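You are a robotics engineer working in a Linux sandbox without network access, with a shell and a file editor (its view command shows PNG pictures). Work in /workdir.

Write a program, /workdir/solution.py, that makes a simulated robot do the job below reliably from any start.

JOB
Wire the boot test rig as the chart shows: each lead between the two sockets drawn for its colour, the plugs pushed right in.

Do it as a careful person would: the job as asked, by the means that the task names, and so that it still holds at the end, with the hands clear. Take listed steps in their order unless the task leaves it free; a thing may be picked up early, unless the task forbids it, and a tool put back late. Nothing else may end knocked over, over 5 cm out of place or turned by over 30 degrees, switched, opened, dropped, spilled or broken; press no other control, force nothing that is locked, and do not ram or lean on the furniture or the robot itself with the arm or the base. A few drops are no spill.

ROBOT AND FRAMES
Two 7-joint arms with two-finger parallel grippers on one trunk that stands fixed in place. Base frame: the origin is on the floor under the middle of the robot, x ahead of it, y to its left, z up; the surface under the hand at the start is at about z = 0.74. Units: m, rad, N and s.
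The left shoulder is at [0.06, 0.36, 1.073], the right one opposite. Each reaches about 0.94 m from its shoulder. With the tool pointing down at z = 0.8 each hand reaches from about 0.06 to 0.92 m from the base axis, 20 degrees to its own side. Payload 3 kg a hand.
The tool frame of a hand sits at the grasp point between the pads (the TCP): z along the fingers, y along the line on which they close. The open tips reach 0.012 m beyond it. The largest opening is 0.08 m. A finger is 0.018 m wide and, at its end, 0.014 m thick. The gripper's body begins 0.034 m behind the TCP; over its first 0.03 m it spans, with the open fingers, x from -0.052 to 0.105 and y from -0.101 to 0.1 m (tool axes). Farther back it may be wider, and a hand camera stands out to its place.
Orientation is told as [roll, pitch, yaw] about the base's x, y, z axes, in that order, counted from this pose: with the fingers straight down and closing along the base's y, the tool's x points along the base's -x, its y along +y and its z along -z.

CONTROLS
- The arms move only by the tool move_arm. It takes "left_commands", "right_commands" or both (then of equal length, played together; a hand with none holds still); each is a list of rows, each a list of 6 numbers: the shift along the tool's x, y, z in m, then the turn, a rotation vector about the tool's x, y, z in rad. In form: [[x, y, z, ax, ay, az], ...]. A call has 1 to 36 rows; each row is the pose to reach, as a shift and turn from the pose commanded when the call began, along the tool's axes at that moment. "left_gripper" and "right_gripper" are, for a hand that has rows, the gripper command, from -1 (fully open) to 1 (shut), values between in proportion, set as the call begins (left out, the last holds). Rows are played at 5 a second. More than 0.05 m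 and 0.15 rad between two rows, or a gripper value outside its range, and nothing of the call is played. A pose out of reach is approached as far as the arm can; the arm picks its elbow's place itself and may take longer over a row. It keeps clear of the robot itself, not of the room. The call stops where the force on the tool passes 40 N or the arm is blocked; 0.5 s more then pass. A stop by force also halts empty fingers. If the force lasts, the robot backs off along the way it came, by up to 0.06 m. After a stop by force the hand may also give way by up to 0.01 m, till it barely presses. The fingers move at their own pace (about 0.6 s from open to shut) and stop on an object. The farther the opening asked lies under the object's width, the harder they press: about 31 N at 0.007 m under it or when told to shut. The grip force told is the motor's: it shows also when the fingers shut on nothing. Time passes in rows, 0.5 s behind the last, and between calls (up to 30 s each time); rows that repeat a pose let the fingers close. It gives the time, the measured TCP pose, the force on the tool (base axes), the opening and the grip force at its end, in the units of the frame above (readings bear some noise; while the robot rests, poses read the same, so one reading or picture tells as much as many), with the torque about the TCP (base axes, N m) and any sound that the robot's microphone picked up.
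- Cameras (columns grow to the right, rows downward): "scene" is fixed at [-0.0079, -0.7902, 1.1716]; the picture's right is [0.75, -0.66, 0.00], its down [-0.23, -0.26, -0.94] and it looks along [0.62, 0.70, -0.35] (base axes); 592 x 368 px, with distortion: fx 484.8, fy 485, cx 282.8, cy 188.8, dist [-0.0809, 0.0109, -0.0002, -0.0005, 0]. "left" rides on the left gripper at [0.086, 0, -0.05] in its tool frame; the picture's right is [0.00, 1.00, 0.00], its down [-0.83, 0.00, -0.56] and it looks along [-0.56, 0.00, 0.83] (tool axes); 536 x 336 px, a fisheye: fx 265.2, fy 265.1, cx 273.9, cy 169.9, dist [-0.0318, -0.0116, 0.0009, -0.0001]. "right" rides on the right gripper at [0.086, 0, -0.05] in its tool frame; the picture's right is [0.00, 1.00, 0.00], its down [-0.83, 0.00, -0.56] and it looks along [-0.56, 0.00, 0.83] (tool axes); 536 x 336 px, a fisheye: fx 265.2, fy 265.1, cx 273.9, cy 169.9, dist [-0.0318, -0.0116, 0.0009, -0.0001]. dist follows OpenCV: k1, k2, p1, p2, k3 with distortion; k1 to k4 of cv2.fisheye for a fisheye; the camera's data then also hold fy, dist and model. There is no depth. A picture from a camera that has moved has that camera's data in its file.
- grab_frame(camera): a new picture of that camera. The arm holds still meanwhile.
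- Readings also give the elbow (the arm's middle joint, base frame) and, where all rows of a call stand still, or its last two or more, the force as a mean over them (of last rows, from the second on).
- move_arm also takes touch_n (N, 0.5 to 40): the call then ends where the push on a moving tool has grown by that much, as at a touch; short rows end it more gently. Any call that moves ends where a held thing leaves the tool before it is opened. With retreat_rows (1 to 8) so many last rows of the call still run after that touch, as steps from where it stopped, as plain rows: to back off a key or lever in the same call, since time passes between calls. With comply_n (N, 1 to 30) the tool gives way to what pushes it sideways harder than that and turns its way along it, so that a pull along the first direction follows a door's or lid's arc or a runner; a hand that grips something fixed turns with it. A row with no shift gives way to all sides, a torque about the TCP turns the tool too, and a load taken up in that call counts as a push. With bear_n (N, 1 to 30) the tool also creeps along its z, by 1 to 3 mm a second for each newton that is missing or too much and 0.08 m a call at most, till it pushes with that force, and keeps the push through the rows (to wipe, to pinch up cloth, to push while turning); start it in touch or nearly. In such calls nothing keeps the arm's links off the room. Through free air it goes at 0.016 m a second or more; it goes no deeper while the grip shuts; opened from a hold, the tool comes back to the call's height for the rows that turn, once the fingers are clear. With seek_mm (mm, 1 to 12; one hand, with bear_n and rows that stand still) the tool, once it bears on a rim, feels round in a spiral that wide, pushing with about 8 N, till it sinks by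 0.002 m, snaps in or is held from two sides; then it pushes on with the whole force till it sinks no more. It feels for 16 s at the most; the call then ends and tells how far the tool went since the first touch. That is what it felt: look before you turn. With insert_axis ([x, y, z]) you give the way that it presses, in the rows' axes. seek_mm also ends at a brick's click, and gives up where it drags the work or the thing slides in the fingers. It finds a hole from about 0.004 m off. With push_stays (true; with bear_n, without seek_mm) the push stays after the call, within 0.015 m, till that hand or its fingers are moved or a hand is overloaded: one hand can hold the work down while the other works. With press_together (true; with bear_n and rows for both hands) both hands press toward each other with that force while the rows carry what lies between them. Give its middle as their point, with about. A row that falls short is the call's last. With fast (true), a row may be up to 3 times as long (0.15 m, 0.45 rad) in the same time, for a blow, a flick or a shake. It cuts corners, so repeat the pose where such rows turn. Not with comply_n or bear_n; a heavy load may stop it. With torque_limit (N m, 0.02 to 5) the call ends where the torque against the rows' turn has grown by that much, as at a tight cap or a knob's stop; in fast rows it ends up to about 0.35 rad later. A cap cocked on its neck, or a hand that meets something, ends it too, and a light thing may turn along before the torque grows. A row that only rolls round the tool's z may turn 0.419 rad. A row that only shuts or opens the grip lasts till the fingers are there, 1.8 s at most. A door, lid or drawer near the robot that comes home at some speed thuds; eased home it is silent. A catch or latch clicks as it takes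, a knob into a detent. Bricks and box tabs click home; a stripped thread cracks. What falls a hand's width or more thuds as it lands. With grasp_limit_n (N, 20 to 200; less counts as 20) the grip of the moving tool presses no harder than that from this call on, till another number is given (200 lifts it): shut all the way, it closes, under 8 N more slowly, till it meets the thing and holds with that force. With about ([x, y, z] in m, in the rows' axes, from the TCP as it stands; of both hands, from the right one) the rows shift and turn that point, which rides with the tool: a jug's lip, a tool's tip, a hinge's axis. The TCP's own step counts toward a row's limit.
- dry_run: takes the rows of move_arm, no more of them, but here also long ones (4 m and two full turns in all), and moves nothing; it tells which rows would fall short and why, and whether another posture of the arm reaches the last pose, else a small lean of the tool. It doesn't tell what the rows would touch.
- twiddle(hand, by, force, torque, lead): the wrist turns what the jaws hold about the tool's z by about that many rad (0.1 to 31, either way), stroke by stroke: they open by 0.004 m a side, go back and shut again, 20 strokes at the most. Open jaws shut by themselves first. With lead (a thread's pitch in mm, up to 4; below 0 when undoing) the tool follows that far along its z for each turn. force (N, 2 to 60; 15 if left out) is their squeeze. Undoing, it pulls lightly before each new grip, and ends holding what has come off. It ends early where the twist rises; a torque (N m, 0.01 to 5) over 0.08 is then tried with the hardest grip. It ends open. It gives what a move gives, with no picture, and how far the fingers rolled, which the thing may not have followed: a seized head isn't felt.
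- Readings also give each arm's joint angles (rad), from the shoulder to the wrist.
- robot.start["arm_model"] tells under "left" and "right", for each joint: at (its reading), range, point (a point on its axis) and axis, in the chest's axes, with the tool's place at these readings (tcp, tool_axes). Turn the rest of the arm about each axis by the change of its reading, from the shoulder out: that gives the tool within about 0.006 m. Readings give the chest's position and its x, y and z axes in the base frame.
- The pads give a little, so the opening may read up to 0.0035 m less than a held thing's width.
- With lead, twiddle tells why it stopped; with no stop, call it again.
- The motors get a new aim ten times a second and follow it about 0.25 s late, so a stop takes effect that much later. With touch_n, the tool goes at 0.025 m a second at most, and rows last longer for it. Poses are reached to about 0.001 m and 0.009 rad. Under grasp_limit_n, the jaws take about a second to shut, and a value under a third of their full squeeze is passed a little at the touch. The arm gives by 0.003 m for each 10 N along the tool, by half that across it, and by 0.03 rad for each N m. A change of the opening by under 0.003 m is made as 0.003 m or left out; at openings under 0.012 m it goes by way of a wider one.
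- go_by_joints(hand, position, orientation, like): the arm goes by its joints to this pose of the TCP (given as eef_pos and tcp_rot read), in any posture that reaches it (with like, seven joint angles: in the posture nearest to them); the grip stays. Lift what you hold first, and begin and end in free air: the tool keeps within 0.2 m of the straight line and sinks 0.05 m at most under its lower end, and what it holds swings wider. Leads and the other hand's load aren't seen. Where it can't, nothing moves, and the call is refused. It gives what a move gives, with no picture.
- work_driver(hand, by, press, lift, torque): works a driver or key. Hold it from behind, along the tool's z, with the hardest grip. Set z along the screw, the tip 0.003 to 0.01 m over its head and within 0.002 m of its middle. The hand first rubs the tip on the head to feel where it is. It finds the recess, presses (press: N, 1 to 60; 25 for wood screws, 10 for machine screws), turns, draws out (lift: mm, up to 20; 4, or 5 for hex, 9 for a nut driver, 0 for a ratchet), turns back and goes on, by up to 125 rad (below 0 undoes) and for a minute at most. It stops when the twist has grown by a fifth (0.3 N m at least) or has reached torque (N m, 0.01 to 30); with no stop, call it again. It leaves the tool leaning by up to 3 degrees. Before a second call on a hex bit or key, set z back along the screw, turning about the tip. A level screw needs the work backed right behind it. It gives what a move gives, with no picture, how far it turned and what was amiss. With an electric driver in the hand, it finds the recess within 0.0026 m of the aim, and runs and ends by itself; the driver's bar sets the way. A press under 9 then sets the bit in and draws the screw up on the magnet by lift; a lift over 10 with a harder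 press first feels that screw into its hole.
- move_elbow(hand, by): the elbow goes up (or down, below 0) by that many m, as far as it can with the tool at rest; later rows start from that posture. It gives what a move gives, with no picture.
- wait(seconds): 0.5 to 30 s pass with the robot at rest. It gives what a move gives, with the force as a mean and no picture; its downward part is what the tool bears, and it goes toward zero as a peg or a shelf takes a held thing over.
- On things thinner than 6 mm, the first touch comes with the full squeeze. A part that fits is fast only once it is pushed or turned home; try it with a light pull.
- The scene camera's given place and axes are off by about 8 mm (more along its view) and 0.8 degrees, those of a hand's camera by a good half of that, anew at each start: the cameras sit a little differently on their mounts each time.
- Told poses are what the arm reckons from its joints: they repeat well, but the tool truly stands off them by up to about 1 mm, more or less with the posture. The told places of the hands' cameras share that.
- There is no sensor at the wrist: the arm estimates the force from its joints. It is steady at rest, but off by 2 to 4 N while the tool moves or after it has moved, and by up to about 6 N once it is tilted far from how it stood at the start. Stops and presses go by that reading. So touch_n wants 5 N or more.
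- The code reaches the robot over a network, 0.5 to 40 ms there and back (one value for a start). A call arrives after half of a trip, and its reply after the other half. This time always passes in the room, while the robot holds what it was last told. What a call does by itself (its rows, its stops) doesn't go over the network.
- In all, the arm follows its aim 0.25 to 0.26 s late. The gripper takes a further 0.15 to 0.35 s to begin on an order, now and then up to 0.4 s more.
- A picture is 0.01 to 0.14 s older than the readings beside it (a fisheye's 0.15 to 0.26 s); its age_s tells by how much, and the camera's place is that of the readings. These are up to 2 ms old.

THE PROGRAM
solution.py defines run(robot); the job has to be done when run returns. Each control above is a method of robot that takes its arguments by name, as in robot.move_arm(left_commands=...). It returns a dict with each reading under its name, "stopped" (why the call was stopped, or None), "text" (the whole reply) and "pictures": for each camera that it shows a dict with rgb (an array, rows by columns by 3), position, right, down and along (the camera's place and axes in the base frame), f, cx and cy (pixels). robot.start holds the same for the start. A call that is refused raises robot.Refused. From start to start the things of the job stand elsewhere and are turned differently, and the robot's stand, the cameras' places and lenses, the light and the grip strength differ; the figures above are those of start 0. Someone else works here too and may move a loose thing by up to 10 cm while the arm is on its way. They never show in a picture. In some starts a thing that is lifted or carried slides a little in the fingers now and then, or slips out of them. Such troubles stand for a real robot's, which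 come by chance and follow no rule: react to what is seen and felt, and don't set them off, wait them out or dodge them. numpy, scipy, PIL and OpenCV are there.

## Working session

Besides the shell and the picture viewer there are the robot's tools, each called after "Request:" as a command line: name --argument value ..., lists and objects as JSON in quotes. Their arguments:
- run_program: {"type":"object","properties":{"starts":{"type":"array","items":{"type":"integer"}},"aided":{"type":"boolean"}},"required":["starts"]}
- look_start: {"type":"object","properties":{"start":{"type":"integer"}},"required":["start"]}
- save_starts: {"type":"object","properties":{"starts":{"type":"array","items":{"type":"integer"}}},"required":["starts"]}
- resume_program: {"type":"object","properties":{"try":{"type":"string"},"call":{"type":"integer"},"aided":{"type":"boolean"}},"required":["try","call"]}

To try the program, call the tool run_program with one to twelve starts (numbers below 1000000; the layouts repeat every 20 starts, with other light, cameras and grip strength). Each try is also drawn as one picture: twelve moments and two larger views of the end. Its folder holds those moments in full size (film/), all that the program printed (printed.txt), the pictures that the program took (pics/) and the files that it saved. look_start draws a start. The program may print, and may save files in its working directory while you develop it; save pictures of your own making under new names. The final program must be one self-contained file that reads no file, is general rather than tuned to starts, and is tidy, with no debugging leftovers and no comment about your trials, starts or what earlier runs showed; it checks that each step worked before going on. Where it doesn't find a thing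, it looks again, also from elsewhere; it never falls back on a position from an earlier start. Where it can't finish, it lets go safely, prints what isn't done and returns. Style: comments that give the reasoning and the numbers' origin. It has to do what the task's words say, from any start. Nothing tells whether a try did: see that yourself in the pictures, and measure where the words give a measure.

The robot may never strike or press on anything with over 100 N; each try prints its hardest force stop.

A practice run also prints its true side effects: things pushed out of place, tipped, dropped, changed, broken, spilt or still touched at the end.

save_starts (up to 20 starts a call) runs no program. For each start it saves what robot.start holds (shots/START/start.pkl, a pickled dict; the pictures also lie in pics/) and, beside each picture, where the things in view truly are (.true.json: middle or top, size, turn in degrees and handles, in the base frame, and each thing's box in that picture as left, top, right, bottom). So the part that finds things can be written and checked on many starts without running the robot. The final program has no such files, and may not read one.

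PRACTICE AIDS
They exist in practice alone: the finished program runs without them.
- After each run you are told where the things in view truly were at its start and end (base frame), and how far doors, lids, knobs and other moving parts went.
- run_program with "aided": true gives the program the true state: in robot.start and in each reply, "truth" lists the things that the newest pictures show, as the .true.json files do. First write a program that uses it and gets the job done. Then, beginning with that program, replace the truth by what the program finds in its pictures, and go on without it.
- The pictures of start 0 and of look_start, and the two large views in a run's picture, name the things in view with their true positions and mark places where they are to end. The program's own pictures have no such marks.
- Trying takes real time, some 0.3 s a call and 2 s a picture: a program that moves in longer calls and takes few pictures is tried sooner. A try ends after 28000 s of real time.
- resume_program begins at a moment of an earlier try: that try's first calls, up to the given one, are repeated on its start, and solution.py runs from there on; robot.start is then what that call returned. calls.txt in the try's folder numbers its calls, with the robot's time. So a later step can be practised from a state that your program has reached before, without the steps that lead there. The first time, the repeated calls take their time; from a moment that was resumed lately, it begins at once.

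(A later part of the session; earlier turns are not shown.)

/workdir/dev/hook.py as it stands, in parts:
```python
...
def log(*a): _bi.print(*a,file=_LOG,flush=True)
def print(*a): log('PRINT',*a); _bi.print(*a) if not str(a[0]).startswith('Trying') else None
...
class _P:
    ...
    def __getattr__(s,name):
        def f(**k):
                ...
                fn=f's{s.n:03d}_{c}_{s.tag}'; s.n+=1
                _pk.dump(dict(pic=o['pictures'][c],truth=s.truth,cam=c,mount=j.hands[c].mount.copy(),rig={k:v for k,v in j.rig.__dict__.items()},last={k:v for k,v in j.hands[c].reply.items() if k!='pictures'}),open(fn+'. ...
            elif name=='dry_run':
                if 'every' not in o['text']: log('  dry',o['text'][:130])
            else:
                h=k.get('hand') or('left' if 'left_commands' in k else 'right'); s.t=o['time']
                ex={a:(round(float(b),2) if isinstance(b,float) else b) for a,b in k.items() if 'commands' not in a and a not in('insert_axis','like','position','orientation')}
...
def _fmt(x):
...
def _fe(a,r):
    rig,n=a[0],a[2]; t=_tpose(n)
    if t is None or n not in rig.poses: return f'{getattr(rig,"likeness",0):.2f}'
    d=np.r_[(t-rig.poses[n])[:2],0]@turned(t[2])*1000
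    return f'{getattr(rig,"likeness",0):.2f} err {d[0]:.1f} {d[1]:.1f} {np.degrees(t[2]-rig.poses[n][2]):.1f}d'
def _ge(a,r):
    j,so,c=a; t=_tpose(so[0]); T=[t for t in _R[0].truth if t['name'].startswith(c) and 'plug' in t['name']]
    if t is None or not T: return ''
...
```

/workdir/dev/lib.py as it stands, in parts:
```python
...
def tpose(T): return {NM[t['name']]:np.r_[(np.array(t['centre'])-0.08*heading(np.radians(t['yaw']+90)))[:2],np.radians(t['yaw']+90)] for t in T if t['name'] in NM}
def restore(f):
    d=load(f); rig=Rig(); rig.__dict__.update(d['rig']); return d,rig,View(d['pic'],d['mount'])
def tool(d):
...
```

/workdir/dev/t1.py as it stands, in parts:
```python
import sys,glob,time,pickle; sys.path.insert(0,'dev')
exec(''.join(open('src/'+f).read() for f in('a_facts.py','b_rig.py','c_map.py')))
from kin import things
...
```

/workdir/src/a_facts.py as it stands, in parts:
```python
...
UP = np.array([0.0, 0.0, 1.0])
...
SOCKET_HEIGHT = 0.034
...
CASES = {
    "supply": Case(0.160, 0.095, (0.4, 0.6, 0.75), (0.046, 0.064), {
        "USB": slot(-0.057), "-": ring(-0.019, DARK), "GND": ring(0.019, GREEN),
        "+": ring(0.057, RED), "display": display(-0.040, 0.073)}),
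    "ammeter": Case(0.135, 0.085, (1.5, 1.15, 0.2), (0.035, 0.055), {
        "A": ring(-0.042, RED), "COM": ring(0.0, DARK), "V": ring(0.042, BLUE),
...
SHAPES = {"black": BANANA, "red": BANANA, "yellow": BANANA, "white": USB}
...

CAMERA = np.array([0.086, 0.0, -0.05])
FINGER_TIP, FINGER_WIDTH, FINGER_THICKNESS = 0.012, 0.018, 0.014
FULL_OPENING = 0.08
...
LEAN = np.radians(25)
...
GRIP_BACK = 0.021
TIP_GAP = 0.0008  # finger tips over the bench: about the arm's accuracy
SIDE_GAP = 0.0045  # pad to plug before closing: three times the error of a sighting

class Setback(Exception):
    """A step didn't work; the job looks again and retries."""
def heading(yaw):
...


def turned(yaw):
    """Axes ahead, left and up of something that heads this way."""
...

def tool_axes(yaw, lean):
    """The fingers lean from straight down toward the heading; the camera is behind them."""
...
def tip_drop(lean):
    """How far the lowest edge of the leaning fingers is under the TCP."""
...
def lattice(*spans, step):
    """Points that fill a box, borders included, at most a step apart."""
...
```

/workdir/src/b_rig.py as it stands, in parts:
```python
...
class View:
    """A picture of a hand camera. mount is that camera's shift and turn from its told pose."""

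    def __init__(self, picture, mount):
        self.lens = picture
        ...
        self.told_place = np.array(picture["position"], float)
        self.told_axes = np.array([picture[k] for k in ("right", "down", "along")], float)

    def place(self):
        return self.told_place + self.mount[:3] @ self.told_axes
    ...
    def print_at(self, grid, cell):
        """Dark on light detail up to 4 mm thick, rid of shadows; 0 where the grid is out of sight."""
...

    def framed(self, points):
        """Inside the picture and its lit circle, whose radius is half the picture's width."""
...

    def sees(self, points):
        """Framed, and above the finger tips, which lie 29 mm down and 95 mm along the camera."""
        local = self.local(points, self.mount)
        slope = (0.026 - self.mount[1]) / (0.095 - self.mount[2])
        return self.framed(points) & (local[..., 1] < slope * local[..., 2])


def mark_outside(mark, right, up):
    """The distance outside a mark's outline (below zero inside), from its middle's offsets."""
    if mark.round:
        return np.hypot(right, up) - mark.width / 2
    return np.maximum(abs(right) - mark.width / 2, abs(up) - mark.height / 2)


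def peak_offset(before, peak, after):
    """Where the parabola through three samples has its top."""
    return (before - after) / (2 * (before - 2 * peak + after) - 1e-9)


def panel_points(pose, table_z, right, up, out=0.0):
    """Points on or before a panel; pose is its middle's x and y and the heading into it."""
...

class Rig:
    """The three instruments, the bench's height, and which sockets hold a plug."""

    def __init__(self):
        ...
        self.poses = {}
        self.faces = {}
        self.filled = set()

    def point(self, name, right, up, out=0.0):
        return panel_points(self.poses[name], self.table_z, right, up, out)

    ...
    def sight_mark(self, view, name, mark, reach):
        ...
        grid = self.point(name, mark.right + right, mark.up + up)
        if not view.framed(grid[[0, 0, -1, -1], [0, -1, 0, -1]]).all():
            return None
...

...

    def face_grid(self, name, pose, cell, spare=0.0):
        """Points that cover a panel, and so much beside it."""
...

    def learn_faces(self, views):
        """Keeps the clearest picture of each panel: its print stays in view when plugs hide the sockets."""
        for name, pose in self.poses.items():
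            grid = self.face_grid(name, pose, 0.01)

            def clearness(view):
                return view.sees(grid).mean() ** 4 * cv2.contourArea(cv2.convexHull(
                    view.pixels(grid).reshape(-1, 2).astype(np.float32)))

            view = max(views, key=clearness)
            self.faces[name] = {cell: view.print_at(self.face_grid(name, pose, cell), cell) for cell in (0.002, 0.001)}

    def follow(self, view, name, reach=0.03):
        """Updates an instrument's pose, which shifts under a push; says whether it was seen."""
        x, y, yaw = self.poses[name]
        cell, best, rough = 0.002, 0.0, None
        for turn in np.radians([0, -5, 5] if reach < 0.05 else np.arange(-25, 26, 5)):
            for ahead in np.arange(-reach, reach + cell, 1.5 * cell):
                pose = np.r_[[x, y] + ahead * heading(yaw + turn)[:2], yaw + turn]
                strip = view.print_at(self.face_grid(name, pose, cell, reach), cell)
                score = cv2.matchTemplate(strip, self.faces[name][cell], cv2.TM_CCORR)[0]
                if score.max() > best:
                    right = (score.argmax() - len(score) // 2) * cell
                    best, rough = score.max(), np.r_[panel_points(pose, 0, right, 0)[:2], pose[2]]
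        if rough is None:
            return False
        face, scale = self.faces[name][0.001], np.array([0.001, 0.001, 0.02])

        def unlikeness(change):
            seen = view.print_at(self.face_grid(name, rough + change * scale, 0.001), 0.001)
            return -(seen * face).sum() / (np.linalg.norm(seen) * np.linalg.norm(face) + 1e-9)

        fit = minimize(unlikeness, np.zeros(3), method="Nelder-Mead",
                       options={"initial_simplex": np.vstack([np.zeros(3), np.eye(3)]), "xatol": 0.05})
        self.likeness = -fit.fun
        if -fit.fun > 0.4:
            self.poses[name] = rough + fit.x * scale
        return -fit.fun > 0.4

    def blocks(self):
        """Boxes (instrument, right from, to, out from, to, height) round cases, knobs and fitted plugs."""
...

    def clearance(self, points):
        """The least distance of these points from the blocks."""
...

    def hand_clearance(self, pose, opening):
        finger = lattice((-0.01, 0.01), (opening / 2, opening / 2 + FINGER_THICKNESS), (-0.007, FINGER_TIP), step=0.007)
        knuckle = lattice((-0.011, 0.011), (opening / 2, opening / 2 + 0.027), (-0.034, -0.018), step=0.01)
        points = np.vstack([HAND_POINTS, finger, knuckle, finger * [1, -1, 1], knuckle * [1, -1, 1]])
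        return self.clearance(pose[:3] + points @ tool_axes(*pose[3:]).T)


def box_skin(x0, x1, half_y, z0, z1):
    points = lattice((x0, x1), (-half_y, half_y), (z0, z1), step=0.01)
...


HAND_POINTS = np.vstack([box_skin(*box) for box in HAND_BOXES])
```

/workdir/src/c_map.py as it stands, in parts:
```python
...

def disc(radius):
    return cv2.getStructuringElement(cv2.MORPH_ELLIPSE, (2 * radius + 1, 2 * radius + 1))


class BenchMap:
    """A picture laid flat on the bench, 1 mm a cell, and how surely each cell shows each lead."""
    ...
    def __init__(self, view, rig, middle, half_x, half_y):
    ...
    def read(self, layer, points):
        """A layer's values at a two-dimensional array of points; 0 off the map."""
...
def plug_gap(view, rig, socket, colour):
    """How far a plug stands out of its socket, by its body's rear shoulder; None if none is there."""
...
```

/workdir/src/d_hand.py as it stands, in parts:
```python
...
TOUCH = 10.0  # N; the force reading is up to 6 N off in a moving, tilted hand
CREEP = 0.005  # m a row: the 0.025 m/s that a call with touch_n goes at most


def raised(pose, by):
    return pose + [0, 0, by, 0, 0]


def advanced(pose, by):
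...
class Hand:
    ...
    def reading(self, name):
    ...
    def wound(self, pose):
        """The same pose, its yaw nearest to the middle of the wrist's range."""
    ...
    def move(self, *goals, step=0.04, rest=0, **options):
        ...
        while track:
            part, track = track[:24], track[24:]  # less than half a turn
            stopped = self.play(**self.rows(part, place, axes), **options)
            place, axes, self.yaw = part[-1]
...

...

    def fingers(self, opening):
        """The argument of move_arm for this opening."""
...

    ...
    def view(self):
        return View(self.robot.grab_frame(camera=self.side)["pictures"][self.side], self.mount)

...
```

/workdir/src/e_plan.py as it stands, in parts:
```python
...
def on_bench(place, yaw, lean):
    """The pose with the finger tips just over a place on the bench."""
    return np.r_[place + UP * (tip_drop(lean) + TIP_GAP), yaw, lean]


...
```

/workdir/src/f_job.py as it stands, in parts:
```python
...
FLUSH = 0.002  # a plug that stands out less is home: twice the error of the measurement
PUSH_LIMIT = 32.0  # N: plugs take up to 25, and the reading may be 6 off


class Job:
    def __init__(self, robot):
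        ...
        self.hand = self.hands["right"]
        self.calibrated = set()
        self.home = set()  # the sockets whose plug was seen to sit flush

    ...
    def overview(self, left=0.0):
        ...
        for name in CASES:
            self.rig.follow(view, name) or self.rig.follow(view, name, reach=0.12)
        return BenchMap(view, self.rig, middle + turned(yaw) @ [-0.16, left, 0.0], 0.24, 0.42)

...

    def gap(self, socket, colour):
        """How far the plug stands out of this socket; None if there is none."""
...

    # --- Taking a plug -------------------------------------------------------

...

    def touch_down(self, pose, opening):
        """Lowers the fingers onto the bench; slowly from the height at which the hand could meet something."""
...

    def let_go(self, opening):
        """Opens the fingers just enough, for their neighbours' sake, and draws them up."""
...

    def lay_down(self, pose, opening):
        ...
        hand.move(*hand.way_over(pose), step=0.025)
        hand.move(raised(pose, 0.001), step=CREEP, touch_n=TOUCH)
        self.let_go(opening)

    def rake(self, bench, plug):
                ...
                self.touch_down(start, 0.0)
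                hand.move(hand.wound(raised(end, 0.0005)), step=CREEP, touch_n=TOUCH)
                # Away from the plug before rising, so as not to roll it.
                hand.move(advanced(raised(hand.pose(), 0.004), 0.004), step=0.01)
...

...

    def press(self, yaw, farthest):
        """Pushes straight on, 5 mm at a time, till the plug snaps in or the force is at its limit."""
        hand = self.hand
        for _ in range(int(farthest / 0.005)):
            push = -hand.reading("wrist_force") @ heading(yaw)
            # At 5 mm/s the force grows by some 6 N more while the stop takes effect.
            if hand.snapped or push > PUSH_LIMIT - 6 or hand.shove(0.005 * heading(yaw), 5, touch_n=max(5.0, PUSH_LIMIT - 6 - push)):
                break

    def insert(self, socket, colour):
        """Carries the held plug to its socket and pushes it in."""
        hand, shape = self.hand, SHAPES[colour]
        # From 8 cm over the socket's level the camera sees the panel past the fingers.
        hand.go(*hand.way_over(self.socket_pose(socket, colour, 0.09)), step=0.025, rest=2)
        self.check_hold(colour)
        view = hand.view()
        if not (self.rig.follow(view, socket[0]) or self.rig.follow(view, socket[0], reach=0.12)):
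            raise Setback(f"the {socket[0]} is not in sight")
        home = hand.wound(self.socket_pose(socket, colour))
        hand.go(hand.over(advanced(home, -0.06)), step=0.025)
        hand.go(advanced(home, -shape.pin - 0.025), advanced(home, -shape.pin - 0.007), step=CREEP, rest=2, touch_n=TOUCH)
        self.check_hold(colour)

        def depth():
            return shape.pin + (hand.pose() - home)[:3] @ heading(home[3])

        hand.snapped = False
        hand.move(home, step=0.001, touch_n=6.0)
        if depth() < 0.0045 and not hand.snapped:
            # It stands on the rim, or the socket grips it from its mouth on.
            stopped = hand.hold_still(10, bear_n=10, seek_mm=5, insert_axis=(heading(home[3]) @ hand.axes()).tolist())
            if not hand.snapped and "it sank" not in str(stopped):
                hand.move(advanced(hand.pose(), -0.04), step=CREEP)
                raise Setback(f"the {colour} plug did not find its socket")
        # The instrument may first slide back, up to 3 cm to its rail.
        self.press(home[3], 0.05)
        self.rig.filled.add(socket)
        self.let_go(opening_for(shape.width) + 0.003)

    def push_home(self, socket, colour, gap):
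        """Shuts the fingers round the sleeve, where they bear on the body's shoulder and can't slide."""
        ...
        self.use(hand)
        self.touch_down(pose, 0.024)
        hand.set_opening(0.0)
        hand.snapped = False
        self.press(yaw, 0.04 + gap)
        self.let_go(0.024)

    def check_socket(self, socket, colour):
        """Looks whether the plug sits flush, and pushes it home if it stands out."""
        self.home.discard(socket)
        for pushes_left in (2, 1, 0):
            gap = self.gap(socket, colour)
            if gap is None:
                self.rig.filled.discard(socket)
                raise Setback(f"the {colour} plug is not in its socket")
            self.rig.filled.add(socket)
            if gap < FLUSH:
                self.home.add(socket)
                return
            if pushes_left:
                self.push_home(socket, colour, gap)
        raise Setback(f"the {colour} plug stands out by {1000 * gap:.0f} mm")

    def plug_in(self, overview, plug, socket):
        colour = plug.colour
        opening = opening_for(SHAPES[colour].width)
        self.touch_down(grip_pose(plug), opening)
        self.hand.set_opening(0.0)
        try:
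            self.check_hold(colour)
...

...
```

```bash
cd /workdir && cat > dev/ed.py <<'E'
def rep(f,a,b):
    f='/workdir/src/'+f if '/' not in f else f
    s=open(f).read(); assert s.count(a)==1,(f,s.count(a),a); open(f,'w').write(s.replace(a,b))
def between(f,a,b,new):
    f='/workdir/src/'+f if '/' not in f else f
    s=open(f).read(); i=s.index(a); j=s.index(b,i+1) if b else len(s); open(f,'w').write(s[:i]+new+s[j:])
E
python - <<'E'
exec(open('dev/ed.py').read())
rep('a_facts.py','CAMERA = np.array([0.086, 0.0, -0.05])','CAMERA = np.array([0.086, 0.0, -0.05])\nCAMERA_AXES = np.array([[0.0, 1.0, 0.0], [-0.83, 0.0, -0.56], [-0.56, 0.0, 0.83]])  # right, down, along')
rep('a_facts.py',"TIP_GAP = 0.0008  # finger tips over the bench: about the arm's accuracy\n","")
open('src/a_facts.py','a').write('''

def finger_points(opening):
    """Points on each of the two fingers: its tip, and its thicker root."""
    inner = opening / 2
    finger = np.vstack([lattice((-0.01, 0.01), (inner, inner + FINGER_THICKNESS), (-0.007, FINGER_TIP), step=0.007),
                        lattice((-0.011, 0.011), (inner, inner + 0.027), (-0.034, -0.018), step=0.01)])
    return finger, finger * [1, -1, 1]


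def disc(radius):
    return cv2.getStructuringElement(cv2.MORPH_ELLIPSE, (2 * radius + 1, 2 * radius + 1))
''')
rep('c_map.py','''def disc(radius):
    return cv2.getStructuringElement(cv2.MORPH_ELLIPSE, (2 * radius + 1, 2 * radius + 1))


''','')
rep('b_rig.py','def __init__(self, picture, mount):','def __init__(self, picture, mount, opening):')
rep('b_rig.py','''for k in ("right", "down", "along")], float)
''','''for k in ("right", "down", "along")], float)
        self.opening = opening
''')
between('b_rig.py','    def framed(self, points):','def mark_outside','''    def sees(self, points):
        """Which of a two-dimensional grid of points are in the picture, and not behind the gripper."""
        clear = cv2.remap(self.clear_part(), self.pixels(points).astype(np.float32), None, cv2.INTER_NEAREST)
        local = self.local(points, self.mount)
        return (clear > 0) & (local[..., 1] < 0.75 * local[..., 2])  # the gripper's body begins at 0.9

    def clear_part(self):
        """The picture's lit circle, whose radius is half its width, less the fingers."""
        if self.mask_for != tuple(self.mount):
            self.mask_for = tuple(self.mount)
            mask = np.zeros(self.rgb.shape[:2], np.uint8)
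            cv2.circle(mask, (int(self.lens["cx"]), int(self.lens["cy"])), int(0.49 * mask.shape[1]), 1, -1)
            for finger in finger_points(self.opening):
                pixels = self.pixels(self.told_place + (finger - CAMERA) @ CAMERA_AXES.T @ self.told_axes)
                cv2.fillConvexPoly(mask, cv2.convexHull(pixels.astype(np.int32)), 0)
            self.mask = cv2.erode(mask, disc(5), borderValue=0)
        return self.mask


''')
rep('b_rig.py','''        self.opening = opening
''','''        self.opening = opening
        self.mask = self.mask_for = None
''')
rep('b_rig.py','if not view.framed(grid[[0, 0, -1, -1], [0, -1, 0, -1]]).all():','if not view.sees(grid[spare:-spare:4, spare:-spare:4]).all():')
rep('b_rig.py','''        self.faces = {}
''','''        self.levels = {}  # the bench's height as last seen at each one: the arm's error changes with its posture
        self.faces = {}
''')
rep('b_rig.py','return panel_points(self.poses[name], self.table_z, right, up, out)','return panel_points(self.poses[name], self.levels.get(name, self.table_z), right, up, out)')
between('b_rig.py','    def face_grid(','    def blocks(','''    def learn_faces(self, views):
        """Keeps the clearest picture of each panel: its print stays in view when plugs hide the sockets."""
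        for name, pose in self.poses.items():
            grid = face_grid(name, pose, self.table_z, 0.01)
            for view in views:
                area = cv2.contourArea(cv2.convexHull(view.pixels(grid).reshape(-1, 2).astype(np.float32)))
                clearness = area * view.sees(grid).mean() ** 4
                if name not in self.faces or clearness > self.faces[name].clearness:
                    self.faces[name] = Face(clearness, *[view.print_at(face_grid(name, pose, self.table_z, cell), cell)
                                                         for cell in (COARSE, FINE)])

    def follow(self, view, name):
        """Updates the pose of an instrument, which slides under a push or may be moved; says whether it was seen."""
        for reach, turns in ((0.03, (-5, 0, 5)), (0.12, range(-25, 26, 5))):
            likeness, pose, level = self._fit_face(view, name, self._slide_face(view, name, reach, turns))
            if likeness > 0.45:  # a match gives 0.6 to 0.95, a wrong place up to 0.35
                self.poses[name], self.levels[name] = pose, level
                return True
        return False

    def _slide_face(self, view, name, reach, turns):
        """The pose within reach at which the panel's print fits best."""
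        x, y, yaw = best_pose = self.poses[name]
        best = 0.0
        for way in yaw + np.radians(turns):
            for ahead in np.arange(-reach, reach + COARSE, 1.5 * COARSE):
                pose = np.r_[[x, y] + ahead * heading(way)[:2], way]
                strip = view.print_at(face_grid(name, pose, self.table_z, COARSE, reach), COARSE)
                score = cv2.matchTemplate(strip, self.faces[name].coarse, cv2.TM_CCORR)[0]
                if score.max() > best:
                    right = (score.argmax() - len(score) // 2) * COARSE
                    best, best_pose = score.max(), np.r_[panel_points(pose, 0, right, 0)[:2], way]
        return best_pose

    def _fit_face(self, view, name, pose):
        """Refines a pose and the level under it; returns the correlation too."""
        face = self.faces[name].fine
        # The last step is along the line of sight, where only the print's size changes.
        sight = panel_points(pose, self.table_z, 0.0, SOCKET_HEIGHT) - view.place()
        steps = np.diag([0.001, 0.001, 0.02, 0.0])
        steps[3, [0, 1, 3]] = 0.004 * sight / np.linalg.norm(sight)
        start = np.r_[pose, self.table_z]

        def unlikeness(change):
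            *place, level = start + change @ steps
            seen = view.print_at(face_grid(name, place, level, FINE), FINE)
            likeness = (seen * face).sum() / (np.linalg.norm(seen) * np.linalg.norm(face[seen != 0]) + 1e-9)
            return 0.003 * ((level - self.table_z) / 0.002) ** 2 - likeness * min(1.0, 3 * (seen != 0).mean())

        fit = minimize(unlikeness, np.zeros(4), method="Nelder-Mead",
                       options={"initial_simplex": np.vstack([np.zeros(4), np.eye(4)]), "xatol": 0.03, "fatol": 1e-3})
        found = start + fit.x @ steps
        return -fit.fun, found[:3], found[3]

''')
rep('b_rig.py','''class Rig:
''','''# The print of a panel, in cells of two sizes.
Face = namedtuple("Face", "clearness coarse fine")
COARSE, FINE = 0.002, 0.001


def face_grid(name, pose, table_z, cell, spare=0.0):
    """Points that cover a panel, and so much beside it."""
    case = CASES[name]
    half = int(case.width / 2 / cell) + int(round(spare / cell))
    return panel_points(pose, table_z, *np.meshgrid(np.arange(-half, half + 1) * cell, np.arange(0.004, case.height, cell)))


class Rig:
''')
between('b_rig.py','    def hand_clearance(','def box_skin','''    def hand_clearance(self, pose, opening):
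        return self.clearance(pose[:3] + np.vstack([HAND_POINTS, *finger_points(opening)]) @ tool_axes(*pose[3:]).T)


''')
rep('d_hand.py','''        return View(self.robot.grab_frame(camera=self.side)["pictures"][self.side], self.mount)''','''        picture = self.robot.grab_frame(camera=self.side)["pictures"][self.side]
        return View(picture, self.mount, float(self.reading("gripper_width")))''')
rep('d_hand.py','''            part, track = track[:24], track[24:]  # less than half a turn
''','''            size = 36 if abs(track[:36][-1][2] - self.yaw) < 2.5 else 20  # a call turns by less than half a turn
            part, track = track[:size], track[size:]
''')
rep('e_plan.py','just over a place on the bench','on a place on the bench')
rep('e_plan.py','UP * (tip_drop(lean) + TIP_GAP)','UP * tip_drop(lean)')
rep('f_job.py','self.rig.follow(view, name) or self.rig.follow(view, name, reach=0.12)','self.rig.follow(view, name)')
between('f_job.py','    def gap(','    # --- Taking','''    def gap(self, socket, colour, side):
        """How far the plug stands out of this socket, or None. Seen from aside, one that lies under it doesn't count."""
        mouth, yaw = self.rig.mouth(socket)
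        view = self.hand.look_from(mouth + turned(yaw) @ [-0.12, 0.05 * side, 0.17], yaw, np.radians(-5))
        self.follow(view, socket)
        return plug_gap(view, self.rig, socket, colour)

    def follow(self, view, socket):
        if not self.rig.follow(view, socket[0]):
            raise Setback(f"the {socket[0]} is not in sight")

''')
between('f_job.py','    def touch_down(','    def let_go','''    def lower(self, pose, opening):
        """Brings the fingers down to a pose; slowly from the height at which the hand could meet something."""
        hand = self.hand
        pose = hand.wound(pose)
        hand.go(*hand.way_over(pose), rest=1, **hand.fingers(opening))
        hand.go(pose, step=CREEP, touch_n=TOUCH)

    def touch_down(self, pose, opening):
        """Feels for the bench, since the arm's height is up to 2.5 mm off; a plug then sits at a known height."""
        hand = self.hand
        self.lower(raised(pose, 0.004), opening)
        hand.move(hand.wound(raised(pose, -0.006)), step=0.0012, touch_n=LIGHT_TOUCH)
        hand.ease(-UP)

''')
rep('f_job.py','''                hand.move(hand.wound(raised(end, 0.0005)), step=CREEP, touch_n=TOUCH)
''','''                stroke = raised(hand.pose(), 0.001)
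                hand.move(stroke, stroke + end - start, step=CREEP, touch_n=TOUCH)
''')
rep('f_job.py','hand.move(raised(pose, 0.001), step=CREEP, touch_n=TOUCH)','hand.move(pose, step=CREEP, touch_n=LIGHT_TOUCH)')
rep('d_hand.py','''CREEP = 0.005''','''LIGHT_TOUCH = 6.0  # N; enough at 5 mm/s, and too little to slide an instrument
CREEP = 0.005''')
rep('d_hand.py','''    def fingers(self, opening):''','''    def push(self, way):
        """The force with which the hand pushes that way."""
        return -self.reading("wrist_force") @ way

    def ease(self, way):
        """Takes back a push, all but the 3 N that the reading may be off, so that the hand won't spring."""
        if self.push(way) > 5.0:
            self.shove(-way * (self.push(way) - 3.0) * GIVE, 2)

    def fingers(self, opening):''')
rep('d_hand.py','''

def raised(''','''GIVE = 0.00035  # m by which the arm gives to 1 N along a plug or the fingers


def raised(''')
between('f_job.py','    def press(','    def push_home','''    def press(self, yaw, farthest):
        """Pushes on, 4 mm at a time, till the plug snaps in or the force is at its limit."""
        hand, way = self.hand, heading(yaw)
        for _ in range(int(farthest / 0.004)):
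            ahead = min(0.004, (PUSH_LIMIT - hand.push(way)) * GIVE)
            if hand.snapped or ahead < 0.0007:
                break
            # It gives way to what pushes it aside, as when the instrument turns against its rail.
            aside = hand.push(turned(yaw)[:, 1])
            if hand.shove(turned(yaw) @ [ahead, -0.00015 * (aside - np.clip(aside, -3, 3)), 0.0], 2):
                break
        hand.ease(way)

    def feel_in(self, home, shape):
        """Taps round the aim till the pin goes in deeper than on the rim, which the first tap finds."""
        hand = self.hand
        waiting, depths = list(TAPS), {}
        while waiting:
            tap = waiting.pop(0)
            aim = home + np.r_[turned(home[3]) @ [0.0, *tap] / 1000, 0, 0]
            clear = advanced(aim, min(depths.values()) - 0.003 if depths else -shape.pin - 0.007)
            if depths:
                hand.go(advanced(hand.pose(), (clear - hand.pose())[:3] @ heading(home[3])), clear, step=0.004, rest=1)
            else:
                hand.go(clear, step=CREEP, rest=1, touch_n=TOUCH)
            hand.move(advanced(aim, 0.003), step=0.001, touch_n=LIGHT_TOUCH)
            depths[tap] = (hand.pose() - home)[:3] @ heading(home[3])
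            deepest = max(depths, key=depths.get)
            if hand.snapped or depths[tap] > min(depths.values()) + SUNK:
                return True
            if depths[deepest] > min(depths.values()) + SUNK:
                del depths[deepest]
                waiting.insert(0, deepest)
        hand.move(advanced(hand.pose(), -0.04), step=CREEP)
        return False

    def insert(self, socket, colour):
        """Carries the held plug to its socket and pushes it in."""
        hand, shape = self.hand, SHAPES[colour]
        hand.go(*hand.way_over(self.socket_pose(socket, colour, 0.08)), step=0.025, rest=2)
        self.check_hold(colour)
        self.follow(hand.view(), socket)
        # A second look from near by, where the arm's error is that of the push.
        hand.go(hand.wound(raised(self.socket_pose(socket, colour, 0.045), 0.03)), step=0.015, rest=2)
        self.follow(hand.view(), socket)
        home = hand.wound(self.socket_pose(socket, colour))
        hand.go(advanced(home, -shape.pin - 0.015), step=CREEP, touch_n=TOUCH)
        self.check_hold(colour)
        hand.snapped = False
        if not self.feel_in(home, shape):
            raise Setback(f"the {colour} plug did not find its socket")
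        # The pin, the arm's give at the limit, and the 3 cm by which the instrument may slide to its rail.
        self.press(home[3], shape.pin + PUSH_LIMIT * GIVE + 0.03)
        self.rig.filled.add(socket)
        self.let_go(opening_for(shape.width) + 0.003)

''')
rep('f_job.py','''        self.touch_down(pose, 0.024)
''','''        self.lower(pose, 0.024)
''')
between('f_job.py','    def check_socket(','    def plug_in','''    def check_socket(self, socket, colour):
        """A plug is home if it looks flush, and has snapped in or stood a full push on its shoulder."""
        self.home.discard(socket)
        for pushes_left in (2, 1, 0):
            gap = self.gap(socket, colour, self.hand.sign)
            if gap is None or gap > FLUSH and socket in self.pushed:
                # A cable may cross the line of sight.
                gaps = [g for g in (gap, self.gap(socket, colour, -self.hand.sign)) if g is not None]
                gap = min(gaps, default=None)
            if gap is None:
                self.rig.filled.discard(socket)
                self.pushed.discard(socket)
                raise Setback(f"the {colour} plug is not in its socket")
            self.rig.filled.add(socket)
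            if gap < FLUSH and socket in self.pushed:
                self.home.add(socket)
                return
            if pushes_left:
                self.push_home(socket, colour, max(gap, 0.0035))
        raise Setback(f"the {colour} plug stands out by {1000 * gap:.0f} mm")

''')
rep('f_job.py','''        self.press(yaw, 0.04 + gap)
''','''        self.press(yaw, gap + PUSH_LIMIT * GIVE + 0.03)
        self.pushed.add(socket)
''')
rep('f_job.py','''        self.rig.filled.add(socket)
        self.let_go(opening_for''','''        self.rig.filled.add(socket)
        if hand.snapped:
            self.pushed.add(socket)
        self.let_go(opening_for''')
rep('f_job.py','''        self.calibrated = set()
''','''        self.pushed = set()  # the sockets whose plug has snapped in or stood a full push
''')
rep('f_job.py','''PUSH_LIMIT = 32.0  # N: plugs take up to 25, and the reading may be 6 off
''','''PUSH_LIMIT = 37.0  # N: plugs take up to 25, friction adds to that, and the arm stops at 40
SUNK = 0.0018  # a light tap takes a pin 2.5 mm or more into its socket; on the rim, taps agree to 0.5 mm
# Taps, in mm to the left and up. A socket takes a pin that is 1.2 mm off, and the height is the less sure.
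TAPS = ((4.5, 0), (0, 0), (0, -2), (0, 2), (-1.8, -1), (1.8, -1), (-1.8, 1), (1.8, 1), (0, -4), (0, 4),
        (-1.8, -3), (1.8, -3), (-1.8, 3), (1.8, 3), (-3.6, 0), (3.6, -2), (-3.6, -2), (0, -6), (0, 6))
''')
rep('/workdir/dev/hook.py',"j,so,c=a;","j,so,c,_=a;")
rep('/workdir/dev/hook.py',"""    if t is None or n not in rig.poses: return f'{getattr(rig,"likeness",0):.2f}'
""","""    if t is None or n not in rig.poses: return f'{_LK[0]:.2f} dz {(rig.levels.get(n,0.74)-0.74)*1000:.1f}'
""")
rep('/workdir/dev/hook.py',"""return f'{getattr(rig,"likeness",0):.2f} err""","""return f'{_LK[0]:.2f} dz {(rig.levels.get(n,0.74)-0.74)*1000:.1f} err""")
rep('/workdir/dev/hook.py',"_oi=Job","""_LK=[0]; _ff=Rig._fit_face
def _nf(*a): r=_ff(*a); _LK[0]=r[0]; return r
Rig._fit_face=_nf
_fi=Job.feel_in
def _nfi(j,home,shape):
    log('FEEL_IN',_fmt(home)); h=j.hand; r=_fi(j,home,shape); log('  felt',r,np.round((h.pose()-home)[:3]@turned(home[3])*1000+[shape.pin*1000,0,0],1)); return r
Job.feel_in=_nfi
_oi=Job""")
rep('/workdir/dev/hook.py',"""log(f'  #{s.k} PIC',fn)""","""log(f'  #{s.k} PIC',fn)
                if s.tag=='insert':
                    p=j.hand.pose()
                    for t in s.truth:
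                        if 'plug' in t['name'] and np.linalg.norm(t['centre']-p[:3])<0.03: log('  inhand',np.round((t['centre']-p[:3])@turned(p[3])*1000-([6.5,0,-10.7] if 'white' in t['name'] else [9.5,0,-8.7]),1),t['tilt'])""")
rep('/workdir/dev/hook.py',"rig={k:v for k,v in j.rig.__dict__.items()}","rig={k:({n:tuple(f) for n,f in v.items()} if k=='faces' else v) for k,v in j.rig.__dict__.items()}")
rep('/workdir/dev/lib.py',"return d,rig,View(d['pic'],d['mount'])","rig.faces={n:Face(0,f[0.002],f[0.001]) if isinstance(f,dict) else Face(*f) for n,f in rig.faces.items()}; return d,rig,View(d['pic'],d['mount'],d['last'][d['cam']+'_gripper_width'])")
E
cat > dev/t6.py <<'E'
exec(open('dev/lib.py').read())
ims=[]
for f in sorted(glob.glob('runs/007_start12/s0*.pkl'))[5:]+sorted(glob.glob('runs/006_start12/*insert.pkl')):
    d,rig,v=restore(f); T=tpose(d['truth']); p,R=tool(d); n=min(rig.poses,key=lambda n:np.linalg.norm(rig.poses[n][:2]-p[:2]))
    if p[2]>0.88 or n not in T: continue
    t0=time.time(); lk,pose,lev=rig._fit_face(v,n,rig._slide_face(v,n,0.03,(-5,0,5)))
    ih=[np.round((t['centre']-p)@(R@tool_axes(0,LEAN).T)*1000-([6.5,0,-11.5] if 'white' in t['name'] else [9.5,0,-9.5]),1) for t in d['truth'] if 'plug' in t['name'] and np.linalg.norm(t['centre']-p)<0.03]
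    print(f[5:8],f[-24:-4],n,round(p[2],3),round(lk,2),np.round((T[n]-pose)*1000,1),'dz',round((lev-0.74)*1000,1),ih,round(time.time()-t0,1))
    if len(ims)<2: ims.append((v.rgb*(0.5+0.5*v.clear_part()[...,None])).astype(np.uint8))
cv2.imwrite('v/a.png',np.hstack(ims)[:,:,::-1])
E
python dev/t6.py
```

```text
007 007_right_close_view dock 0.876 0.89 [ 1.2 -0.9 13.3] dz -0.2 [array([ 1. , -0.1,  0.9])] 0.4
007 008_right_close_view dock 0.786 0.9 [ 1.7 -1.1 13.9] dz -0.9 [array([ 0.6, -0.8,  1.4])] 0.6
007 009_right_close_view dock 0.786 0.91 [ 1.4 -1.1 10.4] dz -0.9 [array([ 0.6, -0.3,  1.4])] 0.5
007 010_right_close_view dock 0.782 0.92 [ 1.7 -0.8 15.7] dz -0.9 [array([ 1.1, -0.7,  1.8])] 0.5
007 011_right_close_view dock 0.786 0.88 [ 1.1 -1.   3.3] dz -0.9 [array([ 1.4, -0.2,  1.9])] 0.5
007 015_right_close_view ammeter 0.876 0.81 [ 1.9 -1.6  9.4] dz -1.0 [array([1.6, 0. , 2. ])] 0.4
007 016_right_close_view ammeter 0.784 0.74 [ 3.  -1.5 -4.6] dz -2.3 [array([1.1, 0.1, 2.1])] 0.7
007 017_right_close_view ammeter 0.784 0.71 [ 2.8 -1.2 -6.5] dz -2.3 [array([0.9, 0.8, 2.8])] 0.7
007 018_right_close_view ammeter 0.779 0.69 [ 3.1 -1.5 -8. ] dz -2.1 [array([0.9, 0.4, 2.5])] 0.9
007 019_right_close_view ammeter 0.784 0.72 [ 1.9 -1.  -1.2] dz -2.5 [array([0.9, 0.4, 2.7])] 0.7
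006 t12/s012_left_insert dock 0.875 0.77 [ 1.1 -0.  -6.6] dz 0.6 [array([ 0.7,  0.2, -0.2])] 0.4
006 t12/s018_left_insert supply 0.875 0.78 [  0.9   0.5 -19.1] dz 0.2 [array([ 1.1, -0.1,  0.3])] 0.6
006 12/s026_right_insert supply 0.875 0.72 [-1.5  0.7  5.6] dz -0.6 [array([0.6, 0.8, 0.4])] 0.5
006 t12/s047_left_insert ammeter 0.875 0.82 [ 1.4 -0.5  2.9] dz 0.0 [array([ 0. , -0.7, -0.2])] 0.5
006 t12/s051_left_insert dock 0.876 0.84 [ 1.4 -1.2  5.9] dz 0.5 [array([-0.5, -0. , -1.2])] 0.5
006 12/s114_right_insert dock 0.875 0.82 [ 1.   1.2 15.9] dz 0.2 [array([-0. ,  0.1,  0.5])] 0.5
006 12/s117_right_insert dock 0.875 0.81 [ 2.3 -0.2 14.2] dz 0.0 [array([-1.1, -0.4,  0.8])] 0.5
006 12/s121_right_insert supply 0.876 0.66 [ 1.5 -0.3 10.5] dz -2.7 [array([0.7, 0.7, 2.7])] 0.7
006 12/s124_right_insert supply 0.875 0.68 [ 1.9 -0.9  8.4] dz -2.5 [array([0.9, 0.4, 1.2])] 0.7
```

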